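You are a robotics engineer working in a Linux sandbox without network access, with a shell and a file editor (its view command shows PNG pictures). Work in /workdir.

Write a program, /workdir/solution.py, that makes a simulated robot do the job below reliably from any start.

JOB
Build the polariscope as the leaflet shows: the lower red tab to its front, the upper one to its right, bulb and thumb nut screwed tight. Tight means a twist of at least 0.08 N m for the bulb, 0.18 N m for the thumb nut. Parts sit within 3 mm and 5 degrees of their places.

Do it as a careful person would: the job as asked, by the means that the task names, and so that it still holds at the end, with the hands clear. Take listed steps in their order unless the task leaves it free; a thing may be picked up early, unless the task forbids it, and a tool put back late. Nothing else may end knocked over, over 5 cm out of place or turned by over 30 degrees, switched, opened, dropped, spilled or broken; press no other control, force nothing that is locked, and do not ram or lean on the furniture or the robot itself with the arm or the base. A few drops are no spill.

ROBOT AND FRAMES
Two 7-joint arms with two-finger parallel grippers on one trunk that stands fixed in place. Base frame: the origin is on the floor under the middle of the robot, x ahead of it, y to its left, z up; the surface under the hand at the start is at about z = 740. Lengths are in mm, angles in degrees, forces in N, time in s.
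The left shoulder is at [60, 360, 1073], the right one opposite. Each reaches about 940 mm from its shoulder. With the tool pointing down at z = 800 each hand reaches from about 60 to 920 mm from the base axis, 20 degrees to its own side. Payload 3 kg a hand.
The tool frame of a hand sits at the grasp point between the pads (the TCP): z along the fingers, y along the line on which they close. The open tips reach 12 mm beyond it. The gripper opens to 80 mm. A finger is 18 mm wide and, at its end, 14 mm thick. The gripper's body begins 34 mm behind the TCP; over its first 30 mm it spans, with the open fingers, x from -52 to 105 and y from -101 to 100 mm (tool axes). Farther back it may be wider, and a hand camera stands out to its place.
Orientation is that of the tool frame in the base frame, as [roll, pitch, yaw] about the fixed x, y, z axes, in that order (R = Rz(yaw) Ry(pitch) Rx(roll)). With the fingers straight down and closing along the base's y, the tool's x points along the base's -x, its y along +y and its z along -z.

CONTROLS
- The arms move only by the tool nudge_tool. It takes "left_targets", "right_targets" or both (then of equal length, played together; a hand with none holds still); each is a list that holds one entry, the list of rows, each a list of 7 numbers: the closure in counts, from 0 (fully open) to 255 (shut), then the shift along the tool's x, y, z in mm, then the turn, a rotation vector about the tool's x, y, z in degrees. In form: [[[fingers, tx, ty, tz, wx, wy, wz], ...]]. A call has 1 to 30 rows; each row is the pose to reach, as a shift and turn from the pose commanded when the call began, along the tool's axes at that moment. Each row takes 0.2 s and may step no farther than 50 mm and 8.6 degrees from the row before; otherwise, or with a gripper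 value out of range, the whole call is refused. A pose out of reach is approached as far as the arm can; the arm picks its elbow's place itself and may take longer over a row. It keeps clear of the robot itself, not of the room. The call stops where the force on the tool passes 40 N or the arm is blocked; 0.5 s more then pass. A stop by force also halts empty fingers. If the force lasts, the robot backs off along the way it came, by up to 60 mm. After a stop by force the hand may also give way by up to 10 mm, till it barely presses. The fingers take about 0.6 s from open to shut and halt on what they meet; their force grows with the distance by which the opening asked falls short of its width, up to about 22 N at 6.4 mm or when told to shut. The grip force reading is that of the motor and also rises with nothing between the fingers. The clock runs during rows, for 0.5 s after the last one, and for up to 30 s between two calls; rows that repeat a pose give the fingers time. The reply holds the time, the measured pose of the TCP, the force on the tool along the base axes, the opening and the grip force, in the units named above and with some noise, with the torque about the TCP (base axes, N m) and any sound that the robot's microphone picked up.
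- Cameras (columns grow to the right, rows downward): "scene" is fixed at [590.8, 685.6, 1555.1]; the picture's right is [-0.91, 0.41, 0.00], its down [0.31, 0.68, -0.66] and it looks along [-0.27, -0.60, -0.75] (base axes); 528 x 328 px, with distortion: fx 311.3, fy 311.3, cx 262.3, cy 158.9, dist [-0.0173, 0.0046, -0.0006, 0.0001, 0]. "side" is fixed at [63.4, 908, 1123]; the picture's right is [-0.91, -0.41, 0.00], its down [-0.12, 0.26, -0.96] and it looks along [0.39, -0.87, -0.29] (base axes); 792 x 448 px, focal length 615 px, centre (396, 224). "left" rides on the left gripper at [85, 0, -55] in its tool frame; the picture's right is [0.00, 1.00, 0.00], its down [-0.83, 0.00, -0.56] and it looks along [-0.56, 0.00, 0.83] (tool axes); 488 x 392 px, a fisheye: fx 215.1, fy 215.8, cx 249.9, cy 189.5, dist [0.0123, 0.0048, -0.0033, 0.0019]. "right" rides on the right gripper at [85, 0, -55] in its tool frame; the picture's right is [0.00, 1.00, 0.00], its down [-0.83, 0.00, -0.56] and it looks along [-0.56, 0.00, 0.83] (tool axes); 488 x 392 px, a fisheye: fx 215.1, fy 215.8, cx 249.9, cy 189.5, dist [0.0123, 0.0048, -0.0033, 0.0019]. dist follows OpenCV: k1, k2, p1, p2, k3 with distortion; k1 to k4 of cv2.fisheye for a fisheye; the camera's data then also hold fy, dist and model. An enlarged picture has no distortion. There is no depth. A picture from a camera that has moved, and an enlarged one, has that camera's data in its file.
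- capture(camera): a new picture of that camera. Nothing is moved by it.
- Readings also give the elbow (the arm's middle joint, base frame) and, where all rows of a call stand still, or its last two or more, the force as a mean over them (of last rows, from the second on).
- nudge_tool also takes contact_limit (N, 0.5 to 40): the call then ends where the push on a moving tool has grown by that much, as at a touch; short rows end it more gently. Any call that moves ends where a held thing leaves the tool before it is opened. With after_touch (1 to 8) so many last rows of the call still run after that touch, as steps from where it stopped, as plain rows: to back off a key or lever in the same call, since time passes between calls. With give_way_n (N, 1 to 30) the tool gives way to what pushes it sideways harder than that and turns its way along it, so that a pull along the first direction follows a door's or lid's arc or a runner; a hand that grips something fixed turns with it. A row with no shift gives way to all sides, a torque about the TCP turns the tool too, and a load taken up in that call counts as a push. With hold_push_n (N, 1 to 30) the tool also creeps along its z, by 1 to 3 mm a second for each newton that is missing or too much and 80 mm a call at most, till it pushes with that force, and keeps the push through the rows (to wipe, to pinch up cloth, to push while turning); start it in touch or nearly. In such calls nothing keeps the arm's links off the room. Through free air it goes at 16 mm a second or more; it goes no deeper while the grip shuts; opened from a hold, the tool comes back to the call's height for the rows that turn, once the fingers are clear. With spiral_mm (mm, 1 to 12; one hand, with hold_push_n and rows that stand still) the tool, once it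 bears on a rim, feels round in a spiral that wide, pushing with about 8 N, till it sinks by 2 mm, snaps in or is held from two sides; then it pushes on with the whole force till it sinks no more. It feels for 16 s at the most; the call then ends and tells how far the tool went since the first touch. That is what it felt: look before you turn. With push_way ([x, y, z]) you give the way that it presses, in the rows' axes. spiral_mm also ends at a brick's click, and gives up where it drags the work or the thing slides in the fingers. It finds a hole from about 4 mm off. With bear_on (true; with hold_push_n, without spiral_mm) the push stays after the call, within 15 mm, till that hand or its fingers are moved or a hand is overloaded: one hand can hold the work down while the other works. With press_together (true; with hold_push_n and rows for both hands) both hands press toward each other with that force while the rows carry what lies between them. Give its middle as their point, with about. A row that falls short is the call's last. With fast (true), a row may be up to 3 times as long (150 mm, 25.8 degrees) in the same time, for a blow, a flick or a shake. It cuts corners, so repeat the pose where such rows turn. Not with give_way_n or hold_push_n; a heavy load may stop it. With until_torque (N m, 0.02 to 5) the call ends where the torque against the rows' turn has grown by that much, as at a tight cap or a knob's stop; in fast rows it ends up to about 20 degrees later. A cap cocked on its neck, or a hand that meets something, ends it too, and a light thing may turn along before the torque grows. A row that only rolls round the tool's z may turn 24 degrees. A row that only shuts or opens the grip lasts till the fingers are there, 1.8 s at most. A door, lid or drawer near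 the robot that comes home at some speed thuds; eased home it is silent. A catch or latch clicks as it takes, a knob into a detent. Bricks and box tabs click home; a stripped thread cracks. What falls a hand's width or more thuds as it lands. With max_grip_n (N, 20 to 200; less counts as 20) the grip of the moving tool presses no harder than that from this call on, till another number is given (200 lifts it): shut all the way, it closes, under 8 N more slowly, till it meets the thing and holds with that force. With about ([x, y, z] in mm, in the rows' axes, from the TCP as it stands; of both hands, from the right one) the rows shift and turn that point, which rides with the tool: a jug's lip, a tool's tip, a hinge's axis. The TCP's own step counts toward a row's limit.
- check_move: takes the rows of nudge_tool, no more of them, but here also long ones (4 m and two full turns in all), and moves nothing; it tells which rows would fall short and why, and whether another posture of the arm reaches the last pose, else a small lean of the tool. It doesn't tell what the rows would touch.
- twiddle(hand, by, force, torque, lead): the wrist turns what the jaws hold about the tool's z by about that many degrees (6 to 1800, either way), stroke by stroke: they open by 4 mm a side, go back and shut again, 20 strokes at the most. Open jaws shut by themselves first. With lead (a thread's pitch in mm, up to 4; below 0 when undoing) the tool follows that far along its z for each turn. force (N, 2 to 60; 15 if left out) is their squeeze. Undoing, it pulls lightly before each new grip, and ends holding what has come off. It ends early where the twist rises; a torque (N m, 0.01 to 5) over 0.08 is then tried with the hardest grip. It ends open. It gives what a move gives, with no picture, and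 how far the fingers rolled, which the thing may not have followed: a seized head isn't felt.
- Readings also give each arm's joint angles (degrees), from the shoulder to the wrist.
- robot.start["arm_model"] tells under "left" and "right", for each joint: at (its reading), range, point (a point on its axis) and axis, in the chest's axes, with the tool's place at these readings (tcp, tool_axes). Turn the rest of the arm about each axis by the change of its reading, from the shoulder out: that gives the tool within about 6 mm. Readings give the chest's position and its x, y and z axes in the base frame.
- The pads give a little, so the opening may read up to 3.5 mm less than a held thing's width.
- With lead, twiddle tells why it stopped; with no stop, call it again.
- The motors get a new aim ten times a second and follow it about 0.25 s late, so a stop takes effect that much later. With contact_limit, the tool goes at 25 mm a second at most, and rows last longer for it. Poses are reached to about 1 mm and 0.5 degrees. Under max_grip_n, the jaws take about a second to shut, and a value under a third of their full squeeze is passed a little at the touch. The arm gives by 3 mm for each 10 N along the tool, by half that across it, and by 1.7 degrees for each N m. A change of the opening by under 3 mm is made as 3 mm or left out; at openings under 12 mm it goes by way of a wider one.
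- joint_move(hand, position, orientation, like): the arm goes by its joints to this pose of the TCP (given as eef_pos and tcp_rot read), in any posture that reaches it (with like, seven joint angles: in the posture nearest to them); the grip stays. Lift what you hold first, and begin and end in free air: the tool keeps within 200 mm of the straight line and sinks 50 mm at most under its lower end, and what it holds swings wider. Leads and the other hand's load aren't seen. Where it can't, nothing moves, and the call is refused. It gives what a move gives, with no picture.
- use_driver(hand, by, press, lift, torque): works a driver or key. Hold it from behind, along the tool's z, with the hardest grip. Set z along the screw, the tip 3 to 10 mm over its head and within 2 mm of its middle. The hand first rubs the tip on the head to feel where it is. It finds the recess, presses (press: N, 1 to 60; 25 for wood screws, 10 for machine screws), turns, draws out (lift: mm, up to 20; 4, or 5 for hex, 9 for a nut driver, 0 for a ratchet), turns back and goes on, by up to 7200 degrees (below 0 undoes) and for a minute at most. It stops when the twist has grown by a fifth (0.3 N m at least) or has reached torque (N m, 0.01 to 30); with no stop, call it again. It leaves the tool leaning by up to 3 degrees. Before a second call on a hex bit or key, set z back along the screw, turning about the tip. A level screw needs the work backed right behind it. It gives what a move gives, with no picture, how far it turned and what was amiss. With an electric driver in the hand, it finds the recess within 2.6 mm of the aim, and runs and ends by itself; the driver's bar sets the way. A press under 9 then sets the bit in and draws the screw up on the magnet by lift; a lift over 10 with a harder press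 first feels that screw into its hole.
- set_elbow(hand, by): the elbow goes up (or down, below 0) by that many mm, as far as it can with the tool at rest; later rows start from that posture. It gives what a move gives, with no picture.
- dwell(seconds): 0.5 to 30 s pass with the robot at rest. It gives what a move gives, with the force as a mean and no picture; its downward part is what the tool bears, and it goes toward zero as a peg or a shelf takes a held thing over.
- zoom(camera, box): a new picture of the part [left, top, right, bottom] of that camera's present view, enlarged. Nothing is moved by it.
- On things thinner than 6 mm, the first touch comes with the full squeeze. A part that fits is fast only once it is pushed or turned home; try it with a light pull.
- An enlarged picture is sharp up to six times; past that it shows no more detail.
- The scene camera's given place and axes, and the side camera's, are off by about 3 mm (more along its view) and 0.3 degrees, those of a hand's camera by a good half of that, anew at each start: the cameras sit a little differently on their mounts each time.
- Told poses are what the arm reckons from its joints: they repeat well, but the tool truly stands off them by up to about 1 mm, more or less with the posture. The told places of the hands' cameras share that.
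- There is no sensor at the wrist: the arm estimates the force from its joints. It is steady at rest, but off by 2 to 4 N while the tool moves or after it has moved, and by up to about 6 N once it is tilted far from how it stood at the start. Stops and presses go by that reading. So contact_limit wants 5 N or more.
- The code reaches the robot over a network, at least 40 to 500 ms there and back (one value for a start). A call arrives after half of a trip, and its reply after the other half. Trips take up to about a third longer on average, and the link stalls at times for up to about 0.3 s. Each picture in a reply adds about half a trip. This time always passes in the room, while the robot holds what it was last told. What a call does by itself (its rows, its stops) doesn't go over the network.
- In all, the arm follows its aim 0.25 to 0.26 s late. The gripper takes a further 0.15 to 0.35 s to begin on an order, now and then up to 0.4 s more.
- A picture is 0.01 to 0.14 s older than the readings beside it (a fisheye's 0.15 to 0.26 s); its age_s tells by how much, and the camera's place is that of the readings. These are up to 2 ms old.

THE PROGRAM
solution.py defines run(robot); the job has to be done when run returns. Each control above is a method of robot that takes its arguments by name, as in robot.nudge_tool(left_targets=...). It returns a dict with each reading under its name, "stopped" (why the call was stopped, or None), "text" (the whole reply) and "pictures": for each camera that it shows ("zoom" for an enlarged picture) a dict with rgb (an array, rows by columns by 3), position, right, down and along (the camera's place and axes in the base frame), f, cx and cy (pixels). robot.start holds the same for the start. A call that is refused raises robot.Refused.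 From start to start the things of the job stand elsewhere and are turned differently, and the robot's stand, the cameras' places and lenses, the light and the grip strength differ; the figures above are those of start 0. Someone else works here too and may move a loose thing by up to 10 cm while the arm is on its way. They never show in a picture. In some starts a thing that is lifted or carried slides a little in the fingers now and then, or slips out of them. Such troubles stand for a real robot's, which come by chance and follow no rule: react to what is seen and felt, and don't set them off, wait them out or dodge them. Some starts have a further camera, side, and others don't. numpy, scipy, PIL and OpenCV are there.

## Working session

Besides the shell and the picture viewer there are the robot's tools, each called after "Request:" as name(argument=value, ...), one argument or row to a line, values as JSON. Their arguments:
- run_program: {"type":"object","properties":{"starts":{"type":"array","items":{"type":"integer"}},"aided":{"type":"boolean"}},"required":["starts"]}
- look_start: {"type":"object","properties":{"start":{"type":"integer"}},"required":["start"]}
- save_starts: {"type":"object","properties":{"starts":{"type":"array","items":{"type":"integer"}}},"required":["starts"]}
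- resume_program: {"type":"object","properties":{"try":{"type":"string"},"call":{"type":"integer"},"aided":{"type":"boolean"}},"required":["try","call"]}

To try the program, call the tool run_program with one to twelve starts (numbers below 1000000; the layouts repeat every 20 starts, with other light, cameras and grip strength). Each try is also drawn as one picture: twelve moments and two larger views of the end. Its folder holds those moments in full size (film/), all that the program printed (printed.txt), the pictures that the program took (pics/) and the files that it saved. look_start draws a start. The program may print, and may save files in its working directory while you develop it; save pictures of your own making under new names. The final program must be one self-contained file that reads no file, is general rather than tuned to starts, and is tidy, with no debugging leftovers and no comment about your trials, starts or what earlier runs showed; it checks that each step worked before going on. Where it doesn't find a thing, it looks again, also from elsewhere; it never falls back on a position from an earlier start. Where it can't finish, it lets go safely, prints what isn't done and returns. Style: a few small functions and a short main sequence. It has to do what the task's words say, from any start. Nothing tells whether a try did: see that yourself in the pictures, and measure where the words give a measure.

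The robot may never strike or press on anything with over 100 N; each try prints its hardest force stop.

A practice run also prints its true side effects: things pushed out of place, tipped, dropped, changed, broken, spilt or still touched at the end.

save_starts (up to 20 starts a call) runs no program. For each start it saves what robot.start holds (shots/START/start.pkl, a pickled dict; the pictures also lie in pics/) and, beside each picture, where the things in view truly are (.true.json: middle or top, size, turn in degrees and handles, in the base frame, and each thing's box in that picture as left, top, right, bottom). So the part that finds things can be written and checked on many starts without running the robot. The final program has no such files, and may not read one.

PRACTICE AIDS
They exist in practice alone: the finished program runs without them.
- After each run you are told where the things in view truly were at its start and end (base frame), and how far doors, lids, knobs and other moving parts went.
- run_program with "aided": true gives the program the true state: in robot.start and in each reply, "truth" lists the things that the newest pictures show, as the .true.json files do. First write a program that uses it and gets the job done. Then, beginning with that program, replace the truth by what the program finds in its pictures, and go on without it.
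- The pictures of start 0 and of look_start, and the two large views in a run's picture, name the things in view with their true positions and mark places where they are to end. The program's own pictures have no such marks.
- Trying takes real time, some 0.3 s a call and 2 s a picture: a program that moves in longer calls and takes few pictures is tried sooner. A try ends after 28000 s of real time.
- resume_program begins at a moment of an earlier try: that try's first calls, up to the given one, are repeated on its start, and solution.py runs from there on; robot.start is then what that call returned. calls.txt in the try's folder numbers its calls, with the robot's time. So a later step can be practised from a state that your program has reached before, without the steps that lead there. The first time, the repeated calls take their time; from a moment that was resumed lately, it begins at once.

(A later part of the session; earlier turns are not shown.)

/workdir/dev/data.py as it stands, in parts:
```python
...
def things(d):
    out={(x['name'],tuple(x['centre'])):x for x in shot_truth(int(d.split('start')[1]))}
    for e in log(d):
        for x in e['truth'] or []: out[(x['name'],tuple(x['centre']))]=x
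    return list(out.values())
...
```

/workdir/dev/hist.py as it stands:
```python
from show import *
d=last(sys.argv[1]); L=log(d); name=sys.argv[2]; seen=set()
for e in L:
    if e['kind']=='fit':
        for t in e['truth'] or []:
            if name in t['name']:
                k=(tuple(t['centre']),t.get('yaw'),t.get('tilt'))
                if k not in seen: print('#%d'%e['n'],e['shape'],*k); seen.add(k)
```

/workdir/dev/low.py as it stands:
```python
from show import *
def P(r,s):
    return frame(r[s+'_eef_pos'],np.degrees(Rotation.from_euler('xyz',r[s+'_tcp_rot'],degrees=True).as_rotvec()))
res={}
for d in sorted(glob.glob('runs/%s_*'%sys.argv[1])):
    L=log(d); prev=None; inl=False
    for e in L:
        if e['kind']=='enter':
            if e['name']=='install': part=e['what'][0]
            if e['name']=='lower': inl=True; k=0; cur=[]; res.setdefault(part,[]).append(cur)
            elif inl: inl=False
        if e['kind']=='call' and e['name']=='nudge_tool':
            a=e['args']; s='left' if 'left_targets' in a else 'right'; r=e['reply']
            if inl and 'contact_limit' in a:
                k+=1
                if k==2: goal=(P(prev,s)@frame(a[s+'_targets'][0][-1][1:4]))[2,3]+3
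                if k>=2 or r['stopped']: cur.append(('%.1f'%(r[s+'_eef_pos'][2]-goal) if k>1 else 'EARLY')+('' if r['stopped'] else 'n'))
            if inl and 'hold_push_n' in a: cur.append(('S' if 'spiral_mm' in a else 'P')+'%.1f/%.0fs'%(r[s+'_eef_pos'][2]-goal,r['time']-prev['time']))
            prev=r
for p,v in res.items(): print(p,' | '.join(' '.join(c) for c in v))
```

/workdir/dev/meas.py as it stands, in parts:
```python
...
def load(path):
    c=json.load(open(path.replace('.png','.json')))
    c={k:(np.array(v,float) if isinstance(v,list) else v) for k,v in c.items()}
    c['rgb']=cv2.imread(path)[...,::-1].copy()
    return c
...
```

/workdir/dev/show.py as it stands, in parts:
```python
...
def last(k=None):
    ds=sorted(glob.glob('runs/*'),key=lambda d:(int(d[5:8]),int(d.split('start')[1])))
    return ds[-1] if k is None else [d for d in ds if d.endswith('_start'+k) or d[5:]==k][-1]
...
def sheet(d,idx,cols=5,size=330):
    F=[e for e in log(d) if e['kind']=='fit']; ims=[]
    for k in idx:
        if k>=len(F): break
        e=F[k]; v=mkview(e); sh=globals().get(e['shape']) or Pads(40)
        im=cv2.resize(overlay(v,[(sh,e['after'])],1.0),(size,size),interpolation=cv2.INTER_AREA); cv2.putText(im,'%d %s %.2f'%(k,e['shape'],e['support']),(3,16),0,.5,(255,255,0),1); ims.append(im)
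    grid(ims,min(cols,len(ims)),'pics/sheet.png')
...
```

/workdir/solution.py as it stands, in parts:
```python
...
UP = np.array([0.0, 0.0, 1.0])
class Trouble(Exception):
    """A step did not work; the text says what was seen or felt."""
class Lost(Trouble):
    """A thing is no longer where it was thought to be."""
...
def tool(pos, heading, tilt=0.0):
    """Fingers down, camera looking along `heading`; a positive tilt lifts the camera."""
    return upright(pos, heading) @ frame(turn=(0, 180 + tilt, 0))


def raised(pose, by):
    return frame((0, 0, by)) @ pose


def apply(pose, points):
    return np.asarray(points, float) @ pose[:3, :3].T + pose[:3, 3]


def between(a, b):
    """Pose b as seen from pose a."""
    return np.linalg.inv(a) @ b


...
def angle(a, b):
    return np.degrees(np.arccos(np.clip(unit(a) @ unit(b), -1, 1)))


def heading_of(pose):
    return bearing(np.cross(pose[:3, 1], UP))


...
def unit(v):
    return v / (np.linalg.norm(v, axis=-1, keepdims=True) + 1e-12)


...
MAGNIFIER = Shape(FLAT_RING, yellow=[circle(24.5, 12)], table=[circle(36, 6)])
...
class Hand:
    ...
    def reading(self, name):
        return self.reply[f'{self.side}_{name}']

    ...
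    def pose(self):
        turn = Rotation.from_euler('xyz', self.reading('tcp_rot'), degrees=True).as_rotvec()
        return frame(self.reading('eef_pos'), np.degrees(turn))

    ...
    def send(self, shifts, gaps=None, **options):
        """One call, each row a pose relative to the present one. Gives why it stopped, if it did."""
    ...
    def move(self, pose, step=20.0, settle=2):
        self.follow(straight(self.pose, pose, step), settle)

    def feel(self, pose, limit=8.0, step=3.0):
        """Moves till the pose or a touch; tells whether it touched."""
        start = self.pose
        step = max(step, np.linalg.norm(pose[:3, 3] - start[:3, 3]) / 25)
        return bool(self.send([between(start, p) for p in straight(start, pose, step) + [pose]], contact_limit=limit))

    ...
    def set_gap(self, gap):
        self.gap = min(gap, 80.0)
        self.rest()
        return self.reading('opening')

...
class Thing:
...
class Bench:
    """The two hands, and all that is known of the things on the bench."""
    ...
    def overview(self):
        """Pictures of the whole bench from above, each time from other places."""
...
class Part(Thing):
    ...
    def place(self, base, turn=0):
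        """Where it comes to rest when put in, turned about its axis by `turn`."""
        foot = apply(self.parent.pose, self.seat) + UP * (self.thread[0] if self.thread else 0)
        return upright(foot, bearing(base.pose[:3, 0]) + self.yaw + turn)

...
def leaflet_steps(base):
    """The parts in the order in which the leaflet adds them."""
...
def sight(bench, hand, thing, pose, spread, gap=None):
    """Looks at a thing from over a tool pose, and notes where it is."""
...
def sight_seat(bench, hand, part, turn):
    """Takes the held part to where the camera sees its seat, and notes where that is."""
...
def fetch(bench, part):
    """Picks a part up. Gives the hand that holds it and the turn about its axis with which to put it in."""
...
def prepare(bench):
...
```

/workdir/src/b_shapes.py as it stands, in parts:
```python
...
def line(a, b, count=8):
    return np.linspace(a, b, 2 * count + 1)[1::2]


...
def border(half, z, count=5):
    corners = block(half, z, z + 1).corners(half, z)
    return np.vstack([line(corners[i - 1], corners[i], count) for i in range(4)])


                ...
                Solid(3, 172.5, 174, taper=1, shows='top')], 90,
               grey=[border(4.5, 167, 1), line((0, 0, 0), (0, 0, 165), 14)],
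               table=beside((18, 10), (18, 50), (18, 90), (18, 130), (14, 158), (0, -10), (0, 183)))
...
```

View /workdir/pics/sheet.png

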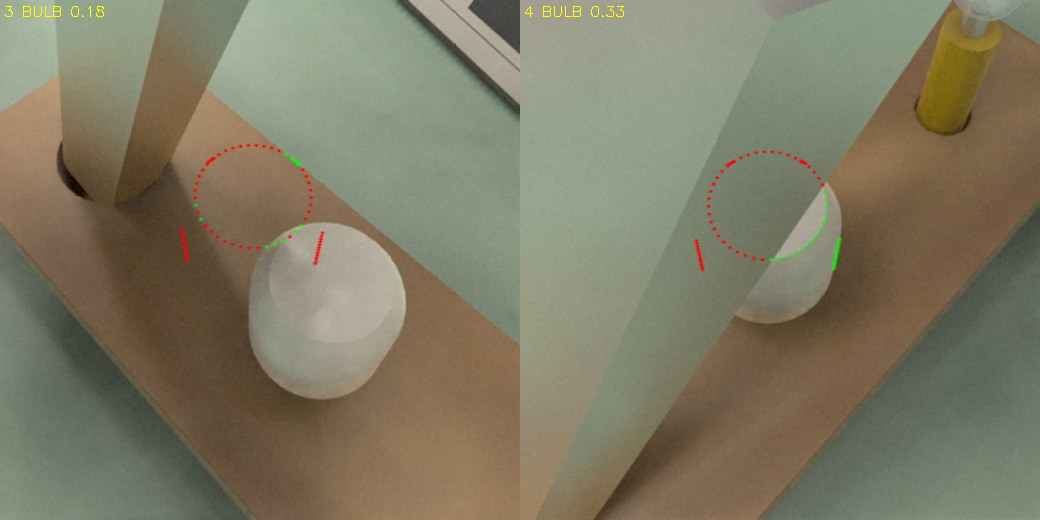

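```bash
cd /workdir; cat > dev/svp.py <<'E'
from show import *
for e in log(last(sys.argv[1])):
    if e['kind']=='survey':
        print('#%d'%e['n'],'; '.join('%s %s'%(k.split()[-1][:4] if 'filter' not in k else k[:3],'-' if p is None else '%.0f,%.0f,%.0f%s'%(*p[:3,3],'L' if p[2,2]<.7 else '')) for k,p in e['poses'].items()))
E
python3 dev/svp.py 13; python3 dev/show.py c 13 22 29 | cut -c1-150;  python3 dev/svp.py 4; python3 dev/show.py t 4 55 130 | cut -c1-150; cat dev/sv.py
```

```text
#15 base 569,-30,740; leaf 840,-96,740; rack 640,-237,740; bulb 641,-237,746; hous 460,97,740; diff 373,206,740; low 431,-59,740; stag 588,101,740; rod 651,-297,746; colu -; fil 592,248,740; nut 626,-422,740; upp 377,-404,740; magn 490,-256,740
#25 base 568,-30,740; leaf 840,-92,740; rack 640,-237,740; bulb 640,-236,746; hous 465,98,740; diff 373,205,740; low 431,-59,740; stag 589,101,740; rod 651,-297,746; colu 479,45,749L; fil 592,249,740; nut 625,-422,740; upp 376,-405,740; magn 490,-255,740
#39 base 570,-30,739; leaf 840,-92,740; rack 629,-272,740; bulb 630,-273,746; hous 465,97,740; diff 373,206,740; low 431,-59,740; stag 589,100,740; rod 642,-332,746; colu 479,-112,749L; fil 593,249,740; nut 626,-422,740; upp 377,-405,740; magn 490,-256,740
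#51 base 570,-30,739; leaf 840,-92,740; rack 629,-272,740; bulb 949,535,753L; hous 465,97,740; diff 373,205,740; low 431,-60,740; stag 589,100,740; rod 642,-332,746; colu 479,-112,749L; fil 592,248,740; nut 626,-422,740; upp 377,-404,740; magn 490,-256,740
runs/025_start13
   #22 r 18  [541.3, -40.4, 1058.8] F [0.2, 0.7, -1.5] Tz 0.16 o 80.0 
   #24 r 12  [538.8, -280.3, 1060.7] F [0.6, 1.3, -1.9] Tz 0.21 o 80.0 
   #26 r 15  [619.6, -29.3, 855.4] F [0.4, -0.4, -1.3] Tz 0.04 o 80.0 
  f2 #27 BASE s0.78 d[ 1.4 -0.  -0.9] r[ 0.   0.1 -0.6] err[-0.4  0.2 -0.9]
#27 t83 install bulb
   #28 r 13  [657.4, -211.5, 841.5] F [0.6, -0.2, -1.8] Tz 0.08 o 40.9 
  f3 #29 BULB s0.18 d[0.4 1.8 0.1] r[-0.  0.  0.] err[-1.6 19.5  0.1]
  TROUBLE the bulb is not where it was
#15 base 620,-80,740; leaf 854,-96,740; rack 629,-274,740; bulb 629,-274,746; hous 478,-45,740; diff 418,224,740; low 502,71,740; stag 610,88,740; rod 647,-332,746; colu 609,-212,746; fil 660,263,740; nut 573,-500,740; upp 487,-133,740; magn 678,-474,740
#75 base 620,-80,740; leaf 854,-96,740; rack 629,-274,740; bulb 595,-80,775; hous 399,53,740; diff 417,223,740; low 501,69,740; stag 609,88,740; rod 646,-331,746; colu 609,-212,746; fil 659,263,740; nut 572,-499,740; upp 486,-133,740; magn 677,-473,740
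#87 base 620,-80,740; leaf 854,-96,740; rack 629,-274,740; bulb 595,-80,775; hous 420,74,740; diff 417,224,740; low 487,-133,740; stag 609,88,740; rod 647,-332,746; colu 609,-212,746; fil 658,263,740; nut 572,-498,740; upp 501,69,740; magn 678,-474,740
#100 base 620,-80,740; leaf 854,-96,740; rack 629,-274,740; bulb 595,-80,775; hous 418,30,740; diff 417,224,740; low 487,-133,740; stag 610,88,740; rod 647,-332,746; colu 609,-212,746; fil 659,262,740; nut 573,-500,740; upp 499,66,740; magn 678,-474,740
#112 base 620,-80,740; leaf 854,-96,740; rack 629,-274,740; bulb 595,-80,775; hous 399,54,740; diff 417,224,740; low 486,-134,740; stag 609,89,740; rod 646,-331,746; colu 609,-212,746; fil 659,263,740; nut 572,-499,740; upp 501,68,740; magn 678,-474,740
#124 base 620,-80,740; leaf 854,-96,740; rack 630,-274,740; bulb 595,-80,775; hous 399,54,740; diff 417,224,740; low 487,-133,740; stag 609,87,740; rod 647,-332,746; colu 610,-212,746; fil 658,262,740; nut 573,-500,740; upp 501,69,740; magn 678,-474,740
runs/025_start4
   #55 r 24 {'until_torque': 0.17} [594.9, -79.1, 814.5] F [-0.8, 1.4, -0.5] Tz -0.02 o 25.1 stopped in row 2 (right hand): the torque grew by the amo
  f11 #58 BULB s0.90 d[-0.2 -0.5 -0. ] r[-0. -0. -0.] err[-0.4  0.4 -0.5]
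#58 t149 install lamp housing
  f12 #60 HOUSING s0.85 d[-1.   0.3 -0.7] r[ 0.1 -0.   0. ] err[ 0.6  0.9 -0.7]
   #65 r 12  [515.0, -46.1, 895.1] F [-1.6, -1.3, -0.4] Tz 0.01 o 3.8 stopped in row 4 (right hand): the held thing left the tool; the comma
  TROUBLE it slipped out of the fingers
#75 t191 install lamp housing
  f13 #77 HOUSING s0.32 d[0.9 2.6 0.2] r[ 0. -0. -0.] err[0.3 1.  0.2]
  TROUBLE the lamp housing is not where it was
#87 t231 install lamp housing
  f14 #89 HOUSING s0.08 d[-6.5 -7.2 -0.4] r[ 0. -0. -0.] err[13.9 11.7 -0.4]
  TROUBLE the lamp housing is not where it was
#100 t271 install lamp housing
  f15 #102 HOUSING s0.07 d[-9.2  3.6 -0.2] r[-0. -0.  0.] err[  8.9 -21.4  -0.2]
  TROUBLE the lamp housing is not where it was
#112 t311 install lamp housing
  f16 #114 HOUSING s0.29 d[0.9 2.  0.3] r[ 0.1 -0.1 -0. ] err[0.4 1.1 0.3]
  TROUBLE the lamp housing is not where it was
#124 t351 install lamp housing
  f17 #126 HOUSING s0.30 d[1.1 2.1 0.1] r[0. 0. 0.] err[0.6 1.2 0.1]
  TROUBLE the lamp housing is not where it was
from show import *
import json
def survey_views(d,k=0):
    L=log(d); n=[e['n'] for e in L if e['kind']=='survey'][k]
    Z=[e for e in L if e['kind']=='call' and e['name']=='zoom' and e['n']<=n][-4:]
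    cal=[e for e in L if e['kind']=='fit' and e['shape']=='pads']; views=[]
    for e in Z:
        side=e['args']['camera']; c=cal[side=='right']; mount=between(c['after'],c['camera'])
        r=[x for x in L if x['kind']=='call' and x['n']<e['n'] and side+'_eef_pos' in x['reply']][-1]['reply']; pose=frame(r[side+'_eef_pos'],np.degrees(Rotation.from_euler('xyz',r[side+'_tcp_rot'],degrees=True).as_rotvec()))
        f=sorted(glob.glob(d+'/pics/*_zoom.json'))[[x['n'] for x in L if x['kind']=='call' and x['name']=='zoom'].index(e['n'])]
        j=json.load(open(f)); j['rgb']=cv2.imread(f[:-4]+'png')[...,::-1].copy(); v=View(j,pose@mount); v.colours=colour_maps(v.rgb); views.append(v)
    return views
if __name__=='__main__':
    d=last(sys.argv[1]); V=survey_views(d,int(sys.argv[2])); spots=covered_spots(V)
    for name in sys.argv[3:]:
        sh=globals()[name]; print(name,[(p[:2,3].round().tolist(),round(float(r),2)) for p,r in sightings(V,sh,spots,LYING.get(sh,np.eye(4)))])
    print({k:None if p is None else p[:2,3].round().tolist() for k,p in [e for e in log(d) if e['kind']=='survey'][int(sys.argv[2])]['poses'].items()})
    grid([v.rgb[::-1,::-1] for v in V],4,'pics/sheet.png')
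```

```bash
cd /workdir; python3 dev/show.py s 4 13 16 12; cp pics/sheet.png pics/sheet_a.png; python3 dev/sv.py 13 0 COLUMN | head -1
```

```text
COLUMN [([851.0, 451.0], 1.07), ([661.0, -73.0], 1.23), ([482.0, 31.0], 1.1), ([664.0, 21.0], 1.0), ([473.0, -70.0], 1.21)]
```

View /workdir/pics/sheet_a.png

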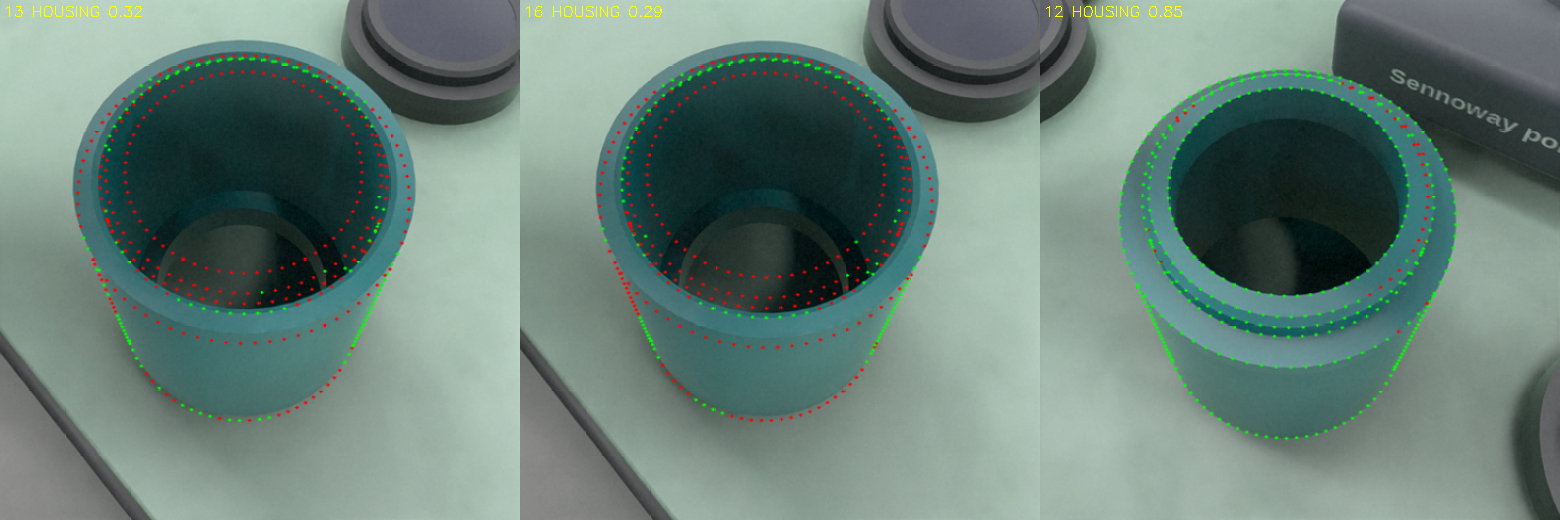

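View /workdir/pics/sheet.png

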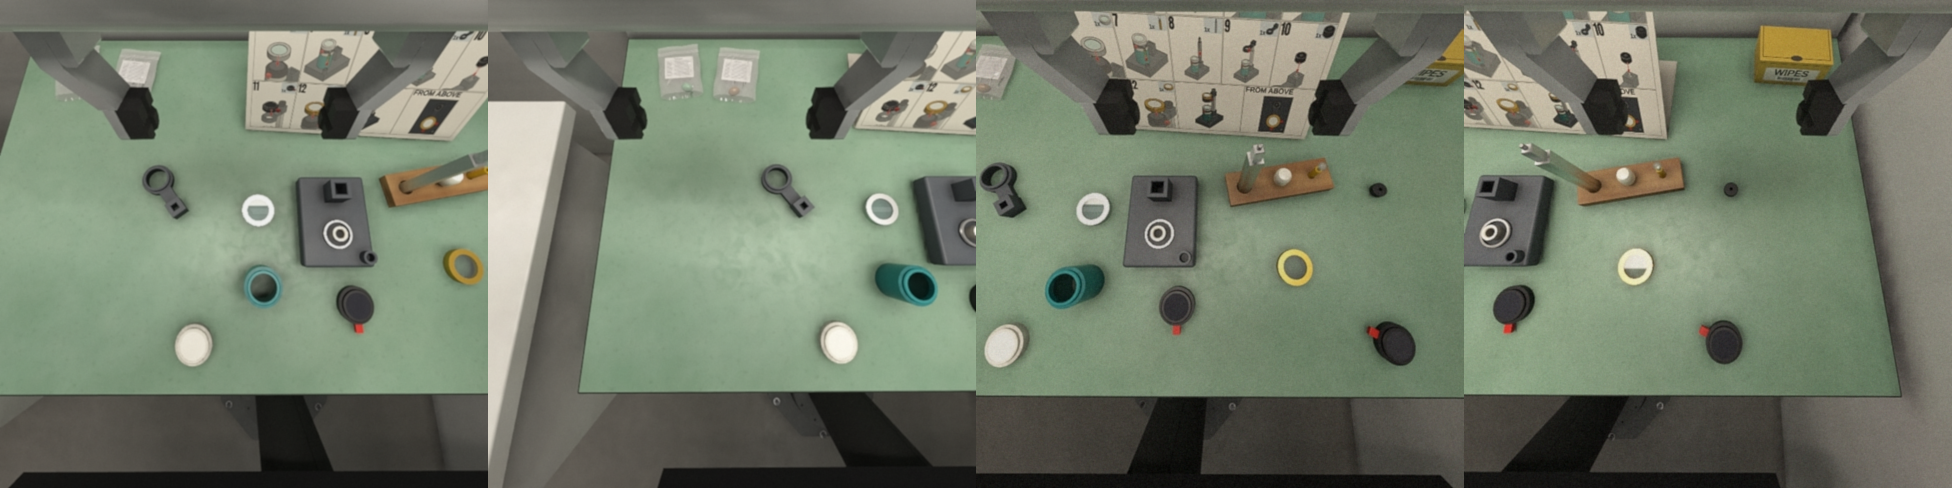

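```bash
cd /workdir; python3 dev/low.py 025 | tail -4; python3 dev/show.py c 16 262 292 | awk '{k=$2$3; if(k!=l||$1!~/^f/)print; l=k}' | cut -c1-150
```

```text
filter arm -0.4 | -1.3n | -0.5n | -0.6n | -0.9n
thumb nut 0.8 | 0.0n | 0.4n | 0.6n | 0.2n
upper filter -0.4 | -0.2n | -0.6n | 0.0n | -0.2n
magnifier 3.0 P-0.2/2s | 2.3 P1.5/2s | -0.1 | 0.8 | 0.3 | 0.0 | -0.7n | 2.1 P0.3/2s | 0.0 | 0.6
runs/025_start16
  f89 #262 FILTER s0.66 d[0.1 0.1 0.3] r[0.1 0.3 0.8] err[-0.2  0.2 -1.2]
   #263 r 7  [493.2, -30.4, 965.2] F [-2.1, 0.1, -0.2] Tz 0.02 o 57.0 
   #264 r 5 {'contact_limit': 8.0} [494.1, -31.7, 951.0] F [-1.4, 0.8, 0.5] Tz 0.12 o 57.0 
   #265 r 8 {'contact_limit': 8.0} [494.6, -29.9, 941.7] F [-3.6, -1.5, 6.1] Tz -0.11 o 57.0 
   #266 r 2  [494.5, -29.8, 941.7] F [-0.9, -0.6, -0.7] Tz -0.03 o 71.8 
   #267 r 9  [516.8, -9.6, 993.9] F [0.1, -0.2, -0.2] Tz 0.0 o 71.8 
  f95 #268 FILTER s0.73 d[-0.8  0.2 -0.4] r[ 0.6  0.2 -0. ] err[ 0.8 -0.2 -0.9]
#268 t609 install magnifier
   #269 r 16  [385.7, -74.5, 807.8] F [-0.6, 0.0, -0.1] Tz -0.07 o 71.8 
  f96 #270 MAGNIFIER s0.77 d[-0.3  1.6 -0.5] r[ 0.  -0.1 -0. ] err[-0.1  0.3 -0.5]
   #271 r 6  [384.6, -74.3, 787.3] F [-0.4, 0.4, 0.1] Tz 0.12 o 71.8 
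   #272 r 13 {'contact_limit': 8.0} [385.3, -73.4, 753.6] F [-0.8, 0.7, -1.4] Tz 0.15 o 71.8 
   #273 r 2  [385.3, -73.4, 753.7] F [-0.9, 0.9, -1.2] Tz 0.16 o 57.4 
   #274 r 5  [385.0, -73.1, 778.3] F [-0.8, 0.3, -1.4] Tz -0.1 o 57.4 
   #275 r 17  [521.0, -15.1, 996.7] F [-0.1, 0.1, 0.0] Tz 0.06 o 57.4 
  f97 #276 FILTER s0.73 d[-0.5 -0.  -1.4] r[ 0.1  0.1 -0.8] err[ 0.4 -0.3 -0.4]
  f98 #277 MAGNIFIER s0.88 d[-0.5 -0.3 -0.8] r[-0.1  0.1 -0. ] err[-0.5  0.6 -0.6]
   #278 r 7  [493.8, -28.7, 976.4] F [0.0, -0.5, 0.4] Tz -0.01 o 57.4 
   #279 r 5 {'contact_limit': 8.0} [494.2, -29.9, 961.6] F [-0.2, -0.1, -0.1] Tz 0.12 o 57.4 
   #280 r 7 {'contact_limit': 8.0} [494.6, -29.2, 955.2] F [-0.5, 0.6, -1.1] Tz 0.08 o 57.4 stopped in row 7 (right hand): the force on the tool chang
   #281 r 6 {'hold_push_n': 10} [494.5, -27.9, 954.4] F [-3.1, 0.1, 9.0] Tz 0.08 o 57.4 
   #282 r 2  [494.5, -28.0, 954.5] F [-0.7, 0.6, 0.8] Tz 0.07 o 72.2 
   #283 r 7  [520.4, -14.2, 1005.0] F [0.1, 0.0, -1.2] Tz -0.18 o 72.2 
  f104 #284 MAGNIFIER s0.85 d[-0.1 -0.5 -0.2] r[-2.3  2.6 -0. ] err[ 0.  -0.6  0.9]
  TROUBLE it sits 1.3 mm off and 2.8 mm high, leaning by 3.0 and turned by 0.0 degrees
#284 t640 install magnifier
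   #285 r 6  [521.0, -13.1, 1008.8] F [-0.6, -0.2, 0.5] Tz -0.14 o 72.2 
  f105 #286 MAGNIFIER s0.85 d[0.  0.1 0.2] r[-0.  0.  0.] err[ 0.  -0.4  1.1]
   #287 r 7  [494.6, -28.5, 988.5] F [-1.0, 0.7, -0.7] Tz -0.05 o 72.2 
   #288 r 13 {'contact_limit': 8.0} [495.2, -27.8, 953.5] F [-1.2, 0.4, 0.7] Tz 0.05 o 72.2 
   #289 r 2  [495.3, -27.9, 953.5] F [-1.1, 0.3, 0.6] Tz 0.04 o 57.4 
   #290 r 5  [495.2, -28.2, 978.2] F [-1.3, -0.3, -2.2] Tz -0.12 o 57.4 
   #291 r 6  [518.8, -14.7, 997.7] F [-1.4, 0.4, -0.8] Tz 0.24 o 57.0 
  f106 #292 FILTER s0.19 d[-3.4 -2.  -0.2] r[ 0.   0.  -0.1] err[-27.1 -17.3 -41.2]
  TROUBLE the upper filter does not show
```

```bash
cd /workdir; python3 dev/show.py s 16 97 98 104 106 107 108; python3 dev/show.py c 16 292 310 | awk '{k=$2$3; if(k!=l||$1!~/^f/)print; l=k}' | cut -c1-130; python3 dev/hist.py 16 polarising | tail -5
```

```text
runs/025_start16
  f106 #292 FILTER s0.19 d[-3.4 -2.  -0.2] r[ 0.   0.  -0.1] err[-27.1 -17.3 -41.2]
  TROUBLE the upper filter does not show
   #293 r 7  [495.0, -27.9, 971.9] F [0.2, 1.3, 0.2] Tz 0.08 o 57.0 
   #294 r 5 {'contact_limit': 8.0} [494.8, -27.9, 956.8] F [-0.1, 0.1, 0.1] Tz 0.09 o 57.0 
   #295 r 5 {'contact_limit': 8.0} [494.5, -27.9, 953.5] F [0.1, 0.1, 1.3] Tz 0.01 o 57.0 stopped in row 5 (right hand): the force
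   #296 r 2  [494.5, -27.9, 953.4] F [-0.1, 0.2, 1.1] Tz 0.01 o 72.2 
#296 t661 install magnifier
   #297 r 1  [495.1, -28.1, 986.4] F [-1.6, -0.1, -0.3] Tz -0.13 o 72.2 
   #298 r 7  [519.7, -12.8, 1008.0] F [-1.5, 0.0, -0.8] Tz -0.03 o 72.2 
  f107 #299 MAGNIFIER s0.85 d[-0.6 -0.7  0.2] r[ 0. -0.  0.] err[0.2 0.2 1.2]
   #300 r 7  [494.5, -28.8, 988.6] F [1.0, 1.3, -0.8] Tz 0.06 o 72.2 
   #301 r 13 {'contact_limit': 8.0} [493.5, -28.1, 954.0] F [-0.1, 0.8, 1.3] Tz 0.03 o 72.2 
   #302 r 2  [493.5, -28.1, 954.1] F [-0.1, 0.5, 1.3] Tz 0.04 o 57.4 
   #303 r 5  [493.4, -28.4, 979.1] F [-1.1, 0.3, -2.2] Tz -0.18 o 57.4 
   #304 r 6  [519.8, -14.8, 996.9] F [0.1, -0.1, -1.8] Tz 0.04 o 57.4 
  f108 #305 FILTER s0.20 d[-1.8 -2.6 -0.1] r[-0.  -0.  -0.2] err[-27.5 -16.9 -39.1]
  TROUBLE the upper filter does not show
   #306 r 7  [493.7, -28.7, 971.9] F [-1.0, 1.4, -1.6] Tz 0.09 o 57.4 
   #307 r 5 {'contact_limit': 8.0} [494.2, -29.0, 956.4] F [-1.3, 0.4, 0.2] Tz 0.04 o 57.4 
   #308 r 4 {'contact_limit': 8.0} [494.4, -28.0, 954.5] F [-1.2, 0.1, 0.5] Tz -0.04 o 57.4 stopped in row 4 (right hand): the for
   #309 r 2  [494.4, -28.0, 954.5] F [-1.4, 0.3, 0.2] Tz -0.04 o 72.2 
#309 t683 install magnifier
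   #310 r 1  [494.5, -27.6, 985.6] F [-0.8, -0.9, -0.6] Tz -0.07 o 72.2 
#299 MAGNIFIER (492.0, -35.0, 936.0) -2.0 1
#305 FILTER (519.0, -22.0, 978.0) -1.0 4
#318 FILTER (519.0, -21.0, 979.0) -1.0 4
#331 FILTER (519.0, -21.0, 979.0) -1.0 3
#344 FILTER (519.0, -21.0, 980.0) -1.0 3
```

View /workdir/pics/sheet.png

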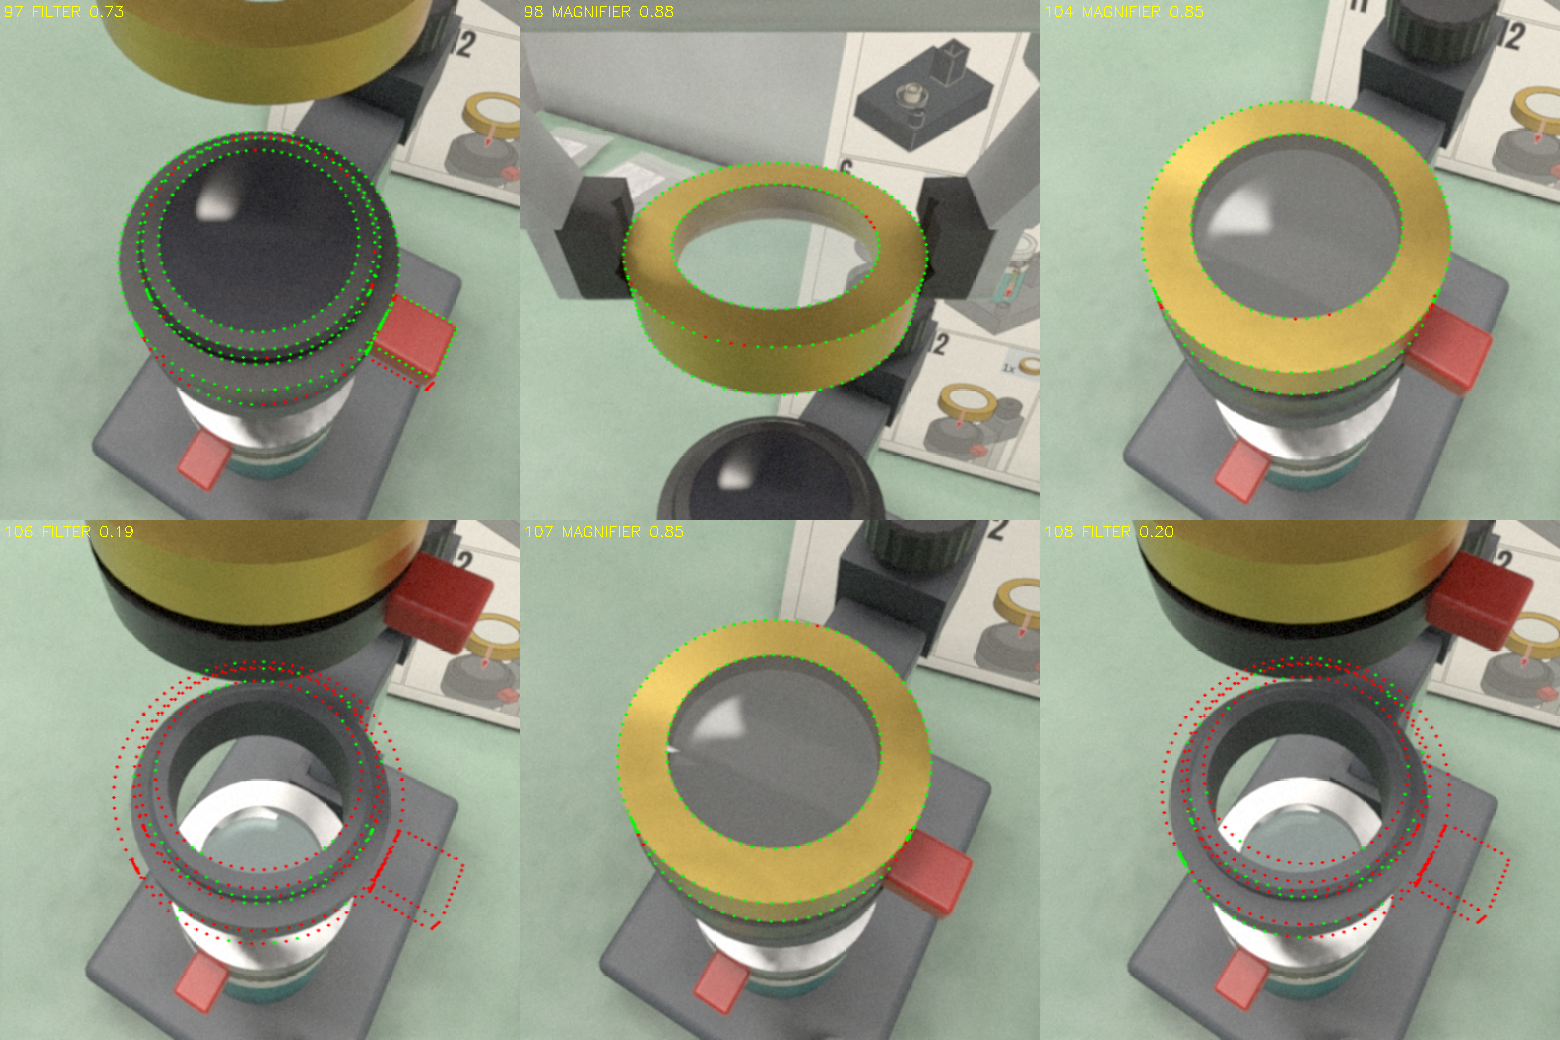

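```bash
cd /workdir; cat > dev/exp1.py <<'E'

import pickle
def _start(robot):
    a=robot.capture(camera='left'); b=robot.capture(camera='right'); r=robot.dwell(seconds=0.5)
    r=dict(r); r['pictures']={'left':a['pictures']['left'],'right':b['pictures']['right']}
    robot.start=r
def run(robot):
    _start(robot)
    L=pickle.load(open('/workdir/runs/025_start16/log.pkl','rb')); F=[e for e in L if e['kind']=='fit']
    bench=Bench(robot)
    for h,c in zip(bench.hands,F): h.mount=between(c['after'],c['camera'])
    hand=bench.hands[1]; part=Thing('magnifier',MAGNIFIER,F[104]['after']); bench.things.append(part)
    home=hand.pose
    for limit in (8,14,22):
        ax=part.pose[:3,2]; top=apply(part.pose,(0,0,12))-25*unit(ax*(1,1,0))
        hand.set_gap(0); hand.move(tool(top+22*UP,heading_of(home))); hand.feel(tool(top+2*UP,heading_of(home)),limit,1.5); print(hand.pose[:3,3].round(1),hand.reading('wrist_force'))
        hand.move(raised(hand.pose,30)); hand.gap=72; hand.move(home)
        sight(bench,hand,part,tool(apply(part.pose,(0,0,14)),heading_of(home)),(1.5,1.5,1.5,2,2,0))
        print(limit,part.pose[:3,3].round(1),angle(part.pose[:3,2],UP).round(1))
        if angle(part.pose[:3,2],UP)<1.6: break
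E
cat src/[a-h]_*.py dev/exp1.py > solution.py
```

```text
(no output)
```

Request:
resume_program(
  try="025_start16",
  call=284,
  aided=true,
)

```text
start 16: the program ran to its end; ended at 653 s after 10 calls; force stops 0; side effects: none; picture: runs/026_start16/film.png
truly, at the start (base frame, mm): lamp housing middle [570.0, 350.0, 771.0], turned -32.0 degrees; diffuser ring middle [656.0, 205.0, 749.0], turned -36.0 degrees; polarising filter middle [375.0, 69.0, 749.0], turned -88.0 degrees; stage ring middle [462.0, 143.0, 746.0], turned -84.0 degrees; conoscope rod middle [534.0, -319.0, 779.0], turned -71.0 degrees; square column middle [493.0, -201.0, 833.0], turned -71.0 degrees; filter arm middle [408.0, 328.0, 753.0], turned 70.0 degrees; polarising filter middle [347.0, -177.0, 749.0], turned 23.0 degrees; magnifier ring middle [385.0, -74.0, 746.0], turned 162.0 degrees; bulb middle [553.0, -377.0, 753.0], turned -24.0 degrees; thumb nut middle [405.0, -354.0, 748.0], turned -132.0 degrees; parts rack middle [514.0, -263.0, 750.0], turned -71.0 degrees; leaflet middle [775.0, -136.0, 873.0], turned -79.0 degrees; polariscope base middle [520.0, -30.0, 775.0], turned -90.0 degrees
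truly, at the end (base frame, mm): lamp housing middle [494.0, -30.0, 805.0], turned -76.0 degrees; diffuser ring middle [494.0, -31.0, 839.0], turned -66.0 degrees; polarising filter middle [487.0, -31.0, 851.0], turned -91.0 degrees; stage ring middle [494.0, -31.0, 860.0], turned -99.0 degrees; conoscope rod middle [457.0, -74.0, 807.0], turned -151.0 degrees; square column middle [563.0, -30.0, 861.0], turned -90.0 degrees; filter arm middle [520.0, -29.0, 929.0], turned -90.0 degrees; polarising filter middle [493.0, -35.0, 936.0], turned -2.0 degrees; magnifier ring middle [494.0, -28.0, 945.0], turned 147.0 degrees; bulb middle [494.0, -30.0, 801.0], turned -32.0 degrees; thumb nut middle [562.0, -29.0, 950.0], turned 62.0 degrees; polariscope base middle [519.0, -30.0, 775.0], turned -90.0 degrees; leaflet middle [775.0, -136.0, 873.0], turned -79.0 degrees; parts rack middle [514.0, -263.0, 750.0], turned -71.0 degrees
[471.  -37.8 963.3] [-1.9, 0.0, 1.4]
8 [494.  -28.6 938.3] 0.6
```

```bash
cd /workdir; python3 - <<'E'
def sub(p,*pairs):
    s=open(p).read()
    for a,b in pairs:
        assert s.count(a)==1,(p,s.count(a),a)
        s=s.replace(a,b)
    open(p,'w').write(s)
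sub('src/b_shapes.py',("grey=[border(4.5, 167, 1), line((0, 0, 0), (0, 0, 165), 14)],","grey=[border(7.5, 142, 1), border(4.5, 167, 1)],"))
E
cat > dev/exp2.py <<'E'

import pickle
def run(robot):
    bench=Bench(robot); parts=leaflet_steps(bench.base); bench.things+=parts
    prepare(bench); rng=np.random.default_rng(int(abs(bench.rack.pose[0,3]*10))); out=[]
    for part in parts:
        try:
            if part.pose[2,2]<.7: raise Trouble('lying')
            hand,turn=fetch(bench,part); follow=hand.follow
            def drop(poses,settle=2):
                k=int(rng.integers(2,min(len(poses),22)+1)); rows=poses[:k+3]
                hand.part,p=None,hand.part; g=min(hand.reading('opening')+20,80)
                hand.send([between(hand.pose,q) for q in rows],[0]*(k-2)+[g]*(len(rows)-k+2)); hand.gap=g
                out.append((part.name,k,len(poses),poses[k-1][:3,3].round())); raise Lost('x')
            hand.follow=drop
            try: sight_seat(bench,hand,part,turn)
            finally: hand.follow=follow
        except Trouble as e:
            if str(e)!='x': print(part.name,e)
        part.pose=raised(part.place(bench.base),-part.thread[0] if part.thread else 0)
    T={}
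    z=robot.zoom
    class R:
        def __getattr__(s,n): return getattr(robot,n)
        def zoom(s,**k):
            r=z(**k)
            for t in r.get('truth',[]): T[t['name'],tuple(np.round(np.array(t['centre'])/8))]=t
            return r
    for h in bench.hands: h.robot=R()
    bench.overview()
    pickle.dump((out,T),open('drops.pkl','wb'))
E
cat src/[a-h]_*.py dev/exp2.py > solution.py
```

```text
(no output)
```

Request:
run_program(
  starts=[3,6,9,17],
  aided=true,
)

```text
start 3: the program ran to its end; ended at 283 s after 109 calls; force stops 0; side effects: none; picture: runs/027_start3/film.png
truly, at the start (base frame, mm): lamp housing middle [712.0, 78.0, 771.0], turned -90.0 degrees; diffuser ring middle [686.0, 216.0, 749.0], turned -24.0 degrees; polarising filter middle [644.0, -10.0, 749.0], turned 173.0 degrees; stage ring middle [443.0, 200.0, 746.0], turned 118.0 degrees; conoscope rod middle [596.0, -425.0, 779.0], turned -74.0 degrees; square column middle [560.0, -305.0, 833.0], turned -74.0 degrees; filter arm middle [342.0, 196.0, 753.0], turned -160.0 degrees; polarising filter middle [539.0, 30.0, 749.0], turned -58.0 degrees; magnifier ring middle [397.0, -419.0, 746.0], turned 168.0 degrees; bulb middle [579.0, -368.0, 772.0], turned -74.0 degrees; thumb nut middle [458.0, -492.0, 748.0], turned -70.0 degrees; polariscope base middle [520.0, -130.0, 775.0], turned -90.0 degrees; parts rack middle [579.0, -368.0, 750.0], turned -74.0 degrees; leaflet middle [799.0, -219.0, 873.0], turned -89.0 degrees; sample bag middle [842.0, 265.0, 750.0], turned -96.0 degrees
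truly, at the end (base frame, mm): lamp housing middle [712.0, 44.0, 771.0], turned -57.0 degrees; diffuser ring middle [595.0, 16.0, 749.0], turned 148.0 degrees; polarising filter middle [644.0, -11.0, 749.0], turned 173.0 degrees; stage ring middle [477.0, 67.0, 746.0], turned 108.0 degrees; conoscope rod middle [596.0, -425.0, 779.0], turned -78.0 degrees; square column middle [562.0, -305.0, 833.0], turned -74.0 degrees; filter arm middle [423.0, 25.0, 753.0], turned -123.0 degrees; polarising filter middle [533.0, 35.0, 749.0], turned -57.0 degrees; magnifier ring middle [419.0, -374.0, 746.0], turned 174.0 degrees; bulb middle [578.0, -368.0, 772.0], turned -75.0 degrees; thumb nut middle [491.0, -392.0, 748.0], turned -58.0 degrees; parts rack middle [579.0, -368.0, 750.0], turned -74.0 degrees; polariscope base middle [520.0, -130.0, 775.0], turned -90.0 degrees; leaflet middle [799.0, -219.0, 873.0], turned -89.0 degrees
lower filter the fingers met something on their way
upper filter the fingers met something on their way

start 6: the program ran to its end; ended at 315 s after 108 calls; force stops 0; side effects: none; picture: runs/027_start6/film.png
truly, at the start (base frame, mm): lamp housing middle [660.0, 167.0, 771.0], turned -17.0 degrees; diffuser ring middle [669.0, 259.0, 749.0], turned -161.0 degrees; polarising filter middle [508.0, 163.0, 749.0], turned -108.0 degrees; stage ring middle [550.0, 306.0, 746.0], turned -87.0 degrees; conoscope rod middle [601.0, -224.0, 779.0], turned -103.0 degrees; square column middle [629.0, -102.0, 833.0], turned -103.0 degrees; filter arm middle [701.0, 360.0, 753.0], turned 74.0 degrees; polarising filter middle [417.0, -39.0, 749.0], turned -141.0 degrees; magnifier ring middle [734.0, -253.0, 746.0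], turned -28.0 degrees; bulb middle [614.0, -165.0, 772.0], turned -103.0 degrees; thumb nut middle [483.0, -360.0, 748.0], turned 137.0 degrees; parts rack middle [614.0, -165.0, 750.0], turned -103.0 degrees; polariscope base middle [620.0, 20.0, 775.0], turned -90.0 degrees; leaflet middle [856.0, 67.0, 873.0], turned -90.0 degrees
truly, at the end (base frame, mm): lamp housing middle [659.0, 116.0, 771.0], turned -21.0 degrees; diffuser ring middle [618.0, 21.0, 790.0], turned -164.0 degrees; polarising filter middle [532.0, 82.0, 767.0], turned -38.0 degrees; stage ring middle [553.0, 277.0, 746.0], turned -88.0 degrees; conoscope rod middle [493.0, 50.0, 747.0], turned -61.0 degrees; square column middle [698.0, 18.0, 806.0], turned -90.0 degrees; filter arm middle [710.0, 454.0, 753.0], turned 66.0 degrees; polarising filter middle [434.0, -3.0, 749.0], turned -85.0 degrees; magnifier ring middle [723.0, -214.0, 746.0], turned -25.0 degrees; bulb middle [577.0, -58.0, 753.0], turned -106.0 degrees; thumb nut middle [662.0, -21.0, 782.0], turned 161.0 degrees; parts rack middle [614.0, -165.0, 750.0], turned -103.0 degrees; polariscope base middle [620.0, 20.0, 775.0], turned -90.0 degrees
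filter arm the filter arm is not where it was

start 9: the program ran to its end; ended at 261 s after 97 calls; force stops 0; side effects: none; picture: runs/027_start9/film.png
truly, at the start (base frame, mm): lamp housing middle [648.0, 297.0, 771.0], turned 130.0 degrees; diffuser ring middle [385.0, 283.0, 749.0], turned 68.0 degrees; polarising filter middle [379.0, 42.0, 749.0], turned -59.0 degrees; stage ring middle [506.0, 100.0, 746.0], turned 32.0 degrees; conoscope rod middle [530.0, -271.0, 779.0], turned -66.0 degrees; square column middle [479.0, -157.0, 833.0], turned -66.0 degrees; filter arm middle [527.0, 308.0, 753.0], turned 164.0 degrees; polarising filter middle [346.0, -59.0, 749.0], turned 175.0 degrees; magnifier ring middle [630.0, -318.0, 746.0], turned -39.0 degrees; bulb middle [505.0, -216.0, 772.0], turned -66.0 degrees; thumb nut middle [434.0, -440.0, 748.0], turned 176.0 degrees; polariscope base middle [520.0, -30.0, 775.0], turned -90.0 degrees; leaflet middle [748.0, -28.0, 873.0], turned -88.0 degrees; parts rack middle [505.0, -216.0, 750.0], turned -66.0 degrees
truly, at the end (base frame, mm): lamp housing middle [460.0, 218.0, 768.0], turned 144.0 degrees; diffuser ring middle [496.0, 23.0, 783.0], turned 72.0 degrees; polarising filter middle [520.0, -100.0, 773.0], turned -160.0 degrees; stage ring middle [499.0, 98.0, 746.0], turned 32.0 degrees; conoscope rod middle [529.0, -271.0, 779.0], turned -65.0 degrees; square column middle [613.0, 14.0, 749.0], turned 23.0 degrees; filter arm middle [573.0, 280.0, 753.0], turned 167.0 degrees; polarising filter middle [429.0, -41.0, 772.0], turned 96.0 degrees; magnifier ring middle [628.0, -94.0, 756.0], turned -38.0 degrees; bulb middle [504.0, -217.0, 772.0], turned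 -65.0 degrees; thumb nut middle [452.0, -387.0, 748.0], turned -178.0 degrees; parts rack middle [504.0, -217.0, 750.0], turned -65.0 degrees; polariscope base middle [520.0, -30.0, 775.0], turned -90.0 degrees; leaflet middle [755.0, -28.0, 873.0], turned -89.0 degrees
stage the left arm did not get there (out of reach)
rod the left arm did not get there (out of reach)
filter arm the filter arm is not where it was

start 17: the program ran to its end; ended at 298 s after 117 calls; force stops 0; side effects: none; picture: runs/027_start17/film.png
truly, at the start (base frame, mm): lamp housing middle [601.0, 116.0, 771.0], turned -150.0 degrees; diffuser ring middle [471.0, 131.0, 749.0], turned 154.0 degrees; polarising filter middle [365.0, 186.0, 749.0], turned -174.0 degrees; stage ring middle [630.0, 237.0, 746.0], turned -88.0 degrees; conoscope rod middle [559.0, -300.0, 779.0], turned -82.0 degrees; square column middle [541.0, -176.0, 833.0], turned -82.0 degrees; filter arm middle [491.0, 273.0, 753.0], turned 122.0 degrees; polarising filter middle [379.0, -189.0, 749.0], turned 17.0 degrees; magnifier ring middle [374.0, -444.0, 746.0], turned -5.0 degrees; bulb middle [550.0, -241.0, 772.0], turned -82.0 degrees; thumb nut middle [470.0, -412.0, 748.0], turned -37.0 degrees; parts rack middle [550.0, -241.0, 750.0], turned -82.0 degrees; polariscope base middle [520.0, -30.0, 775.0], turned -90.0 degrees; leaflet middle [812.0, -4.0, 873.0], turned -95.0 degrees
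truly, at the end (base frame, mm): lamp housing middle [611.0, 112.0, 771.0], turned -150.0 degrees; diffuser ring middle [502.0, 115.0, 749.0], turned -144.0 degrees; polarising filter middle [334.0, -17.0, 749.0], turned 101.0 degrees; stage ring middle [630.0, 237.0, 746.0], turned -88.0 degrees; conoscope rod middle [374.0, -87.0, 747.0], turned -22.0 degrees; square column middle [541.0, -175.0, 833.0], turned -82.0 degrees; filter arm middle [549.0, 62.0, 753.0], turned -88.0 degrees; polarising filter middle [420.0, -158.0, 749.0], turned -12.0 degrees; magnifier ring middle [447.0, -246.0, 746.0], turned 15.0 degrees; bulb middle [522.0, -117.0, 753.0], turned -17.0 degrees; thumb nut middle [488.0, -359.0, 748.0], turned -33.0 degrees; parts rack middle [550.0, -241.0, 750.0], turned -82.0 degrees; polariscope base middle [520.0, -30.0, 775.0], turned -90.0 degrees
stage the fingers met something on their way
```

```bash
cd /workdir; python3 - <<'E'
import pickle,glob
for d in sorted(glob.glob('runs/027_*')):
    out,T=pickle.load(open(d+'/drops.pkl','rb'))
    print(d[5:],'; '.join('%s z%d t%s'%(t['name'].split()[-1][:5] if 'ring' not in t['name'] else t['name'][:5],t['centre'][2],t['tilt']) for t in T.values() if t.get('tilt')))
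    print('   ',' '.join('%s %d/%d'%(o[0][:4],o[1],o[2]) for o in out))
import cv2,numpy as np
ims=[]
for d in sorted(glob.glob('runs/027_*')):
    Z=sorted(glob.glob(d+'/pics/*_zoom.png'))[-4:]
    ims.append(cv2.imread(Z[0 if d[-1] in '6' else 2])[::-1,::-1])
cv2.imwrite('pics/sheet.png',np.hstack(ims))
E
```

```text
027_start17 diffu z749 t180; filte z749 t180; rod z747 t89; bulb z753 t90
    bulb 10/18 lamp 2/10 diff 7/11 lowe 5/17 rod 17/18 colu 2/7 filt 20/24 thum 4/18 uppe 22/29 magn 8/19
027_start3 diffu z749 t180
    bulb 4/17 lamp 2/12 diff 12/15 stag 6/16 rod 2/19 colu 2/8 filt 9/18 thum 5/17 magn 4/18
027_start6 diffu z790 t16; filte z767 t46; rod z747 t89; colum z806 t46; filte z749 t180; bulb z753 t90
    bulb 8/16 lamp 5/10 diff 12/14 lowe 8/12 stag 3/15 rod 10/10 colu 7/7 thum 16/19 uppe 10/19 magn 3/15
027_start9 housi z768 t90; diffu z783 t180; filte z773 t53; colum z749 t90; filte z772 t48; magni z756 t160
    bulb 4/14 lamp 10/14 diff 14/14 lowe 10/10 colu 7/9 thum 4/19 uppe 21/30 magn 13/16
```

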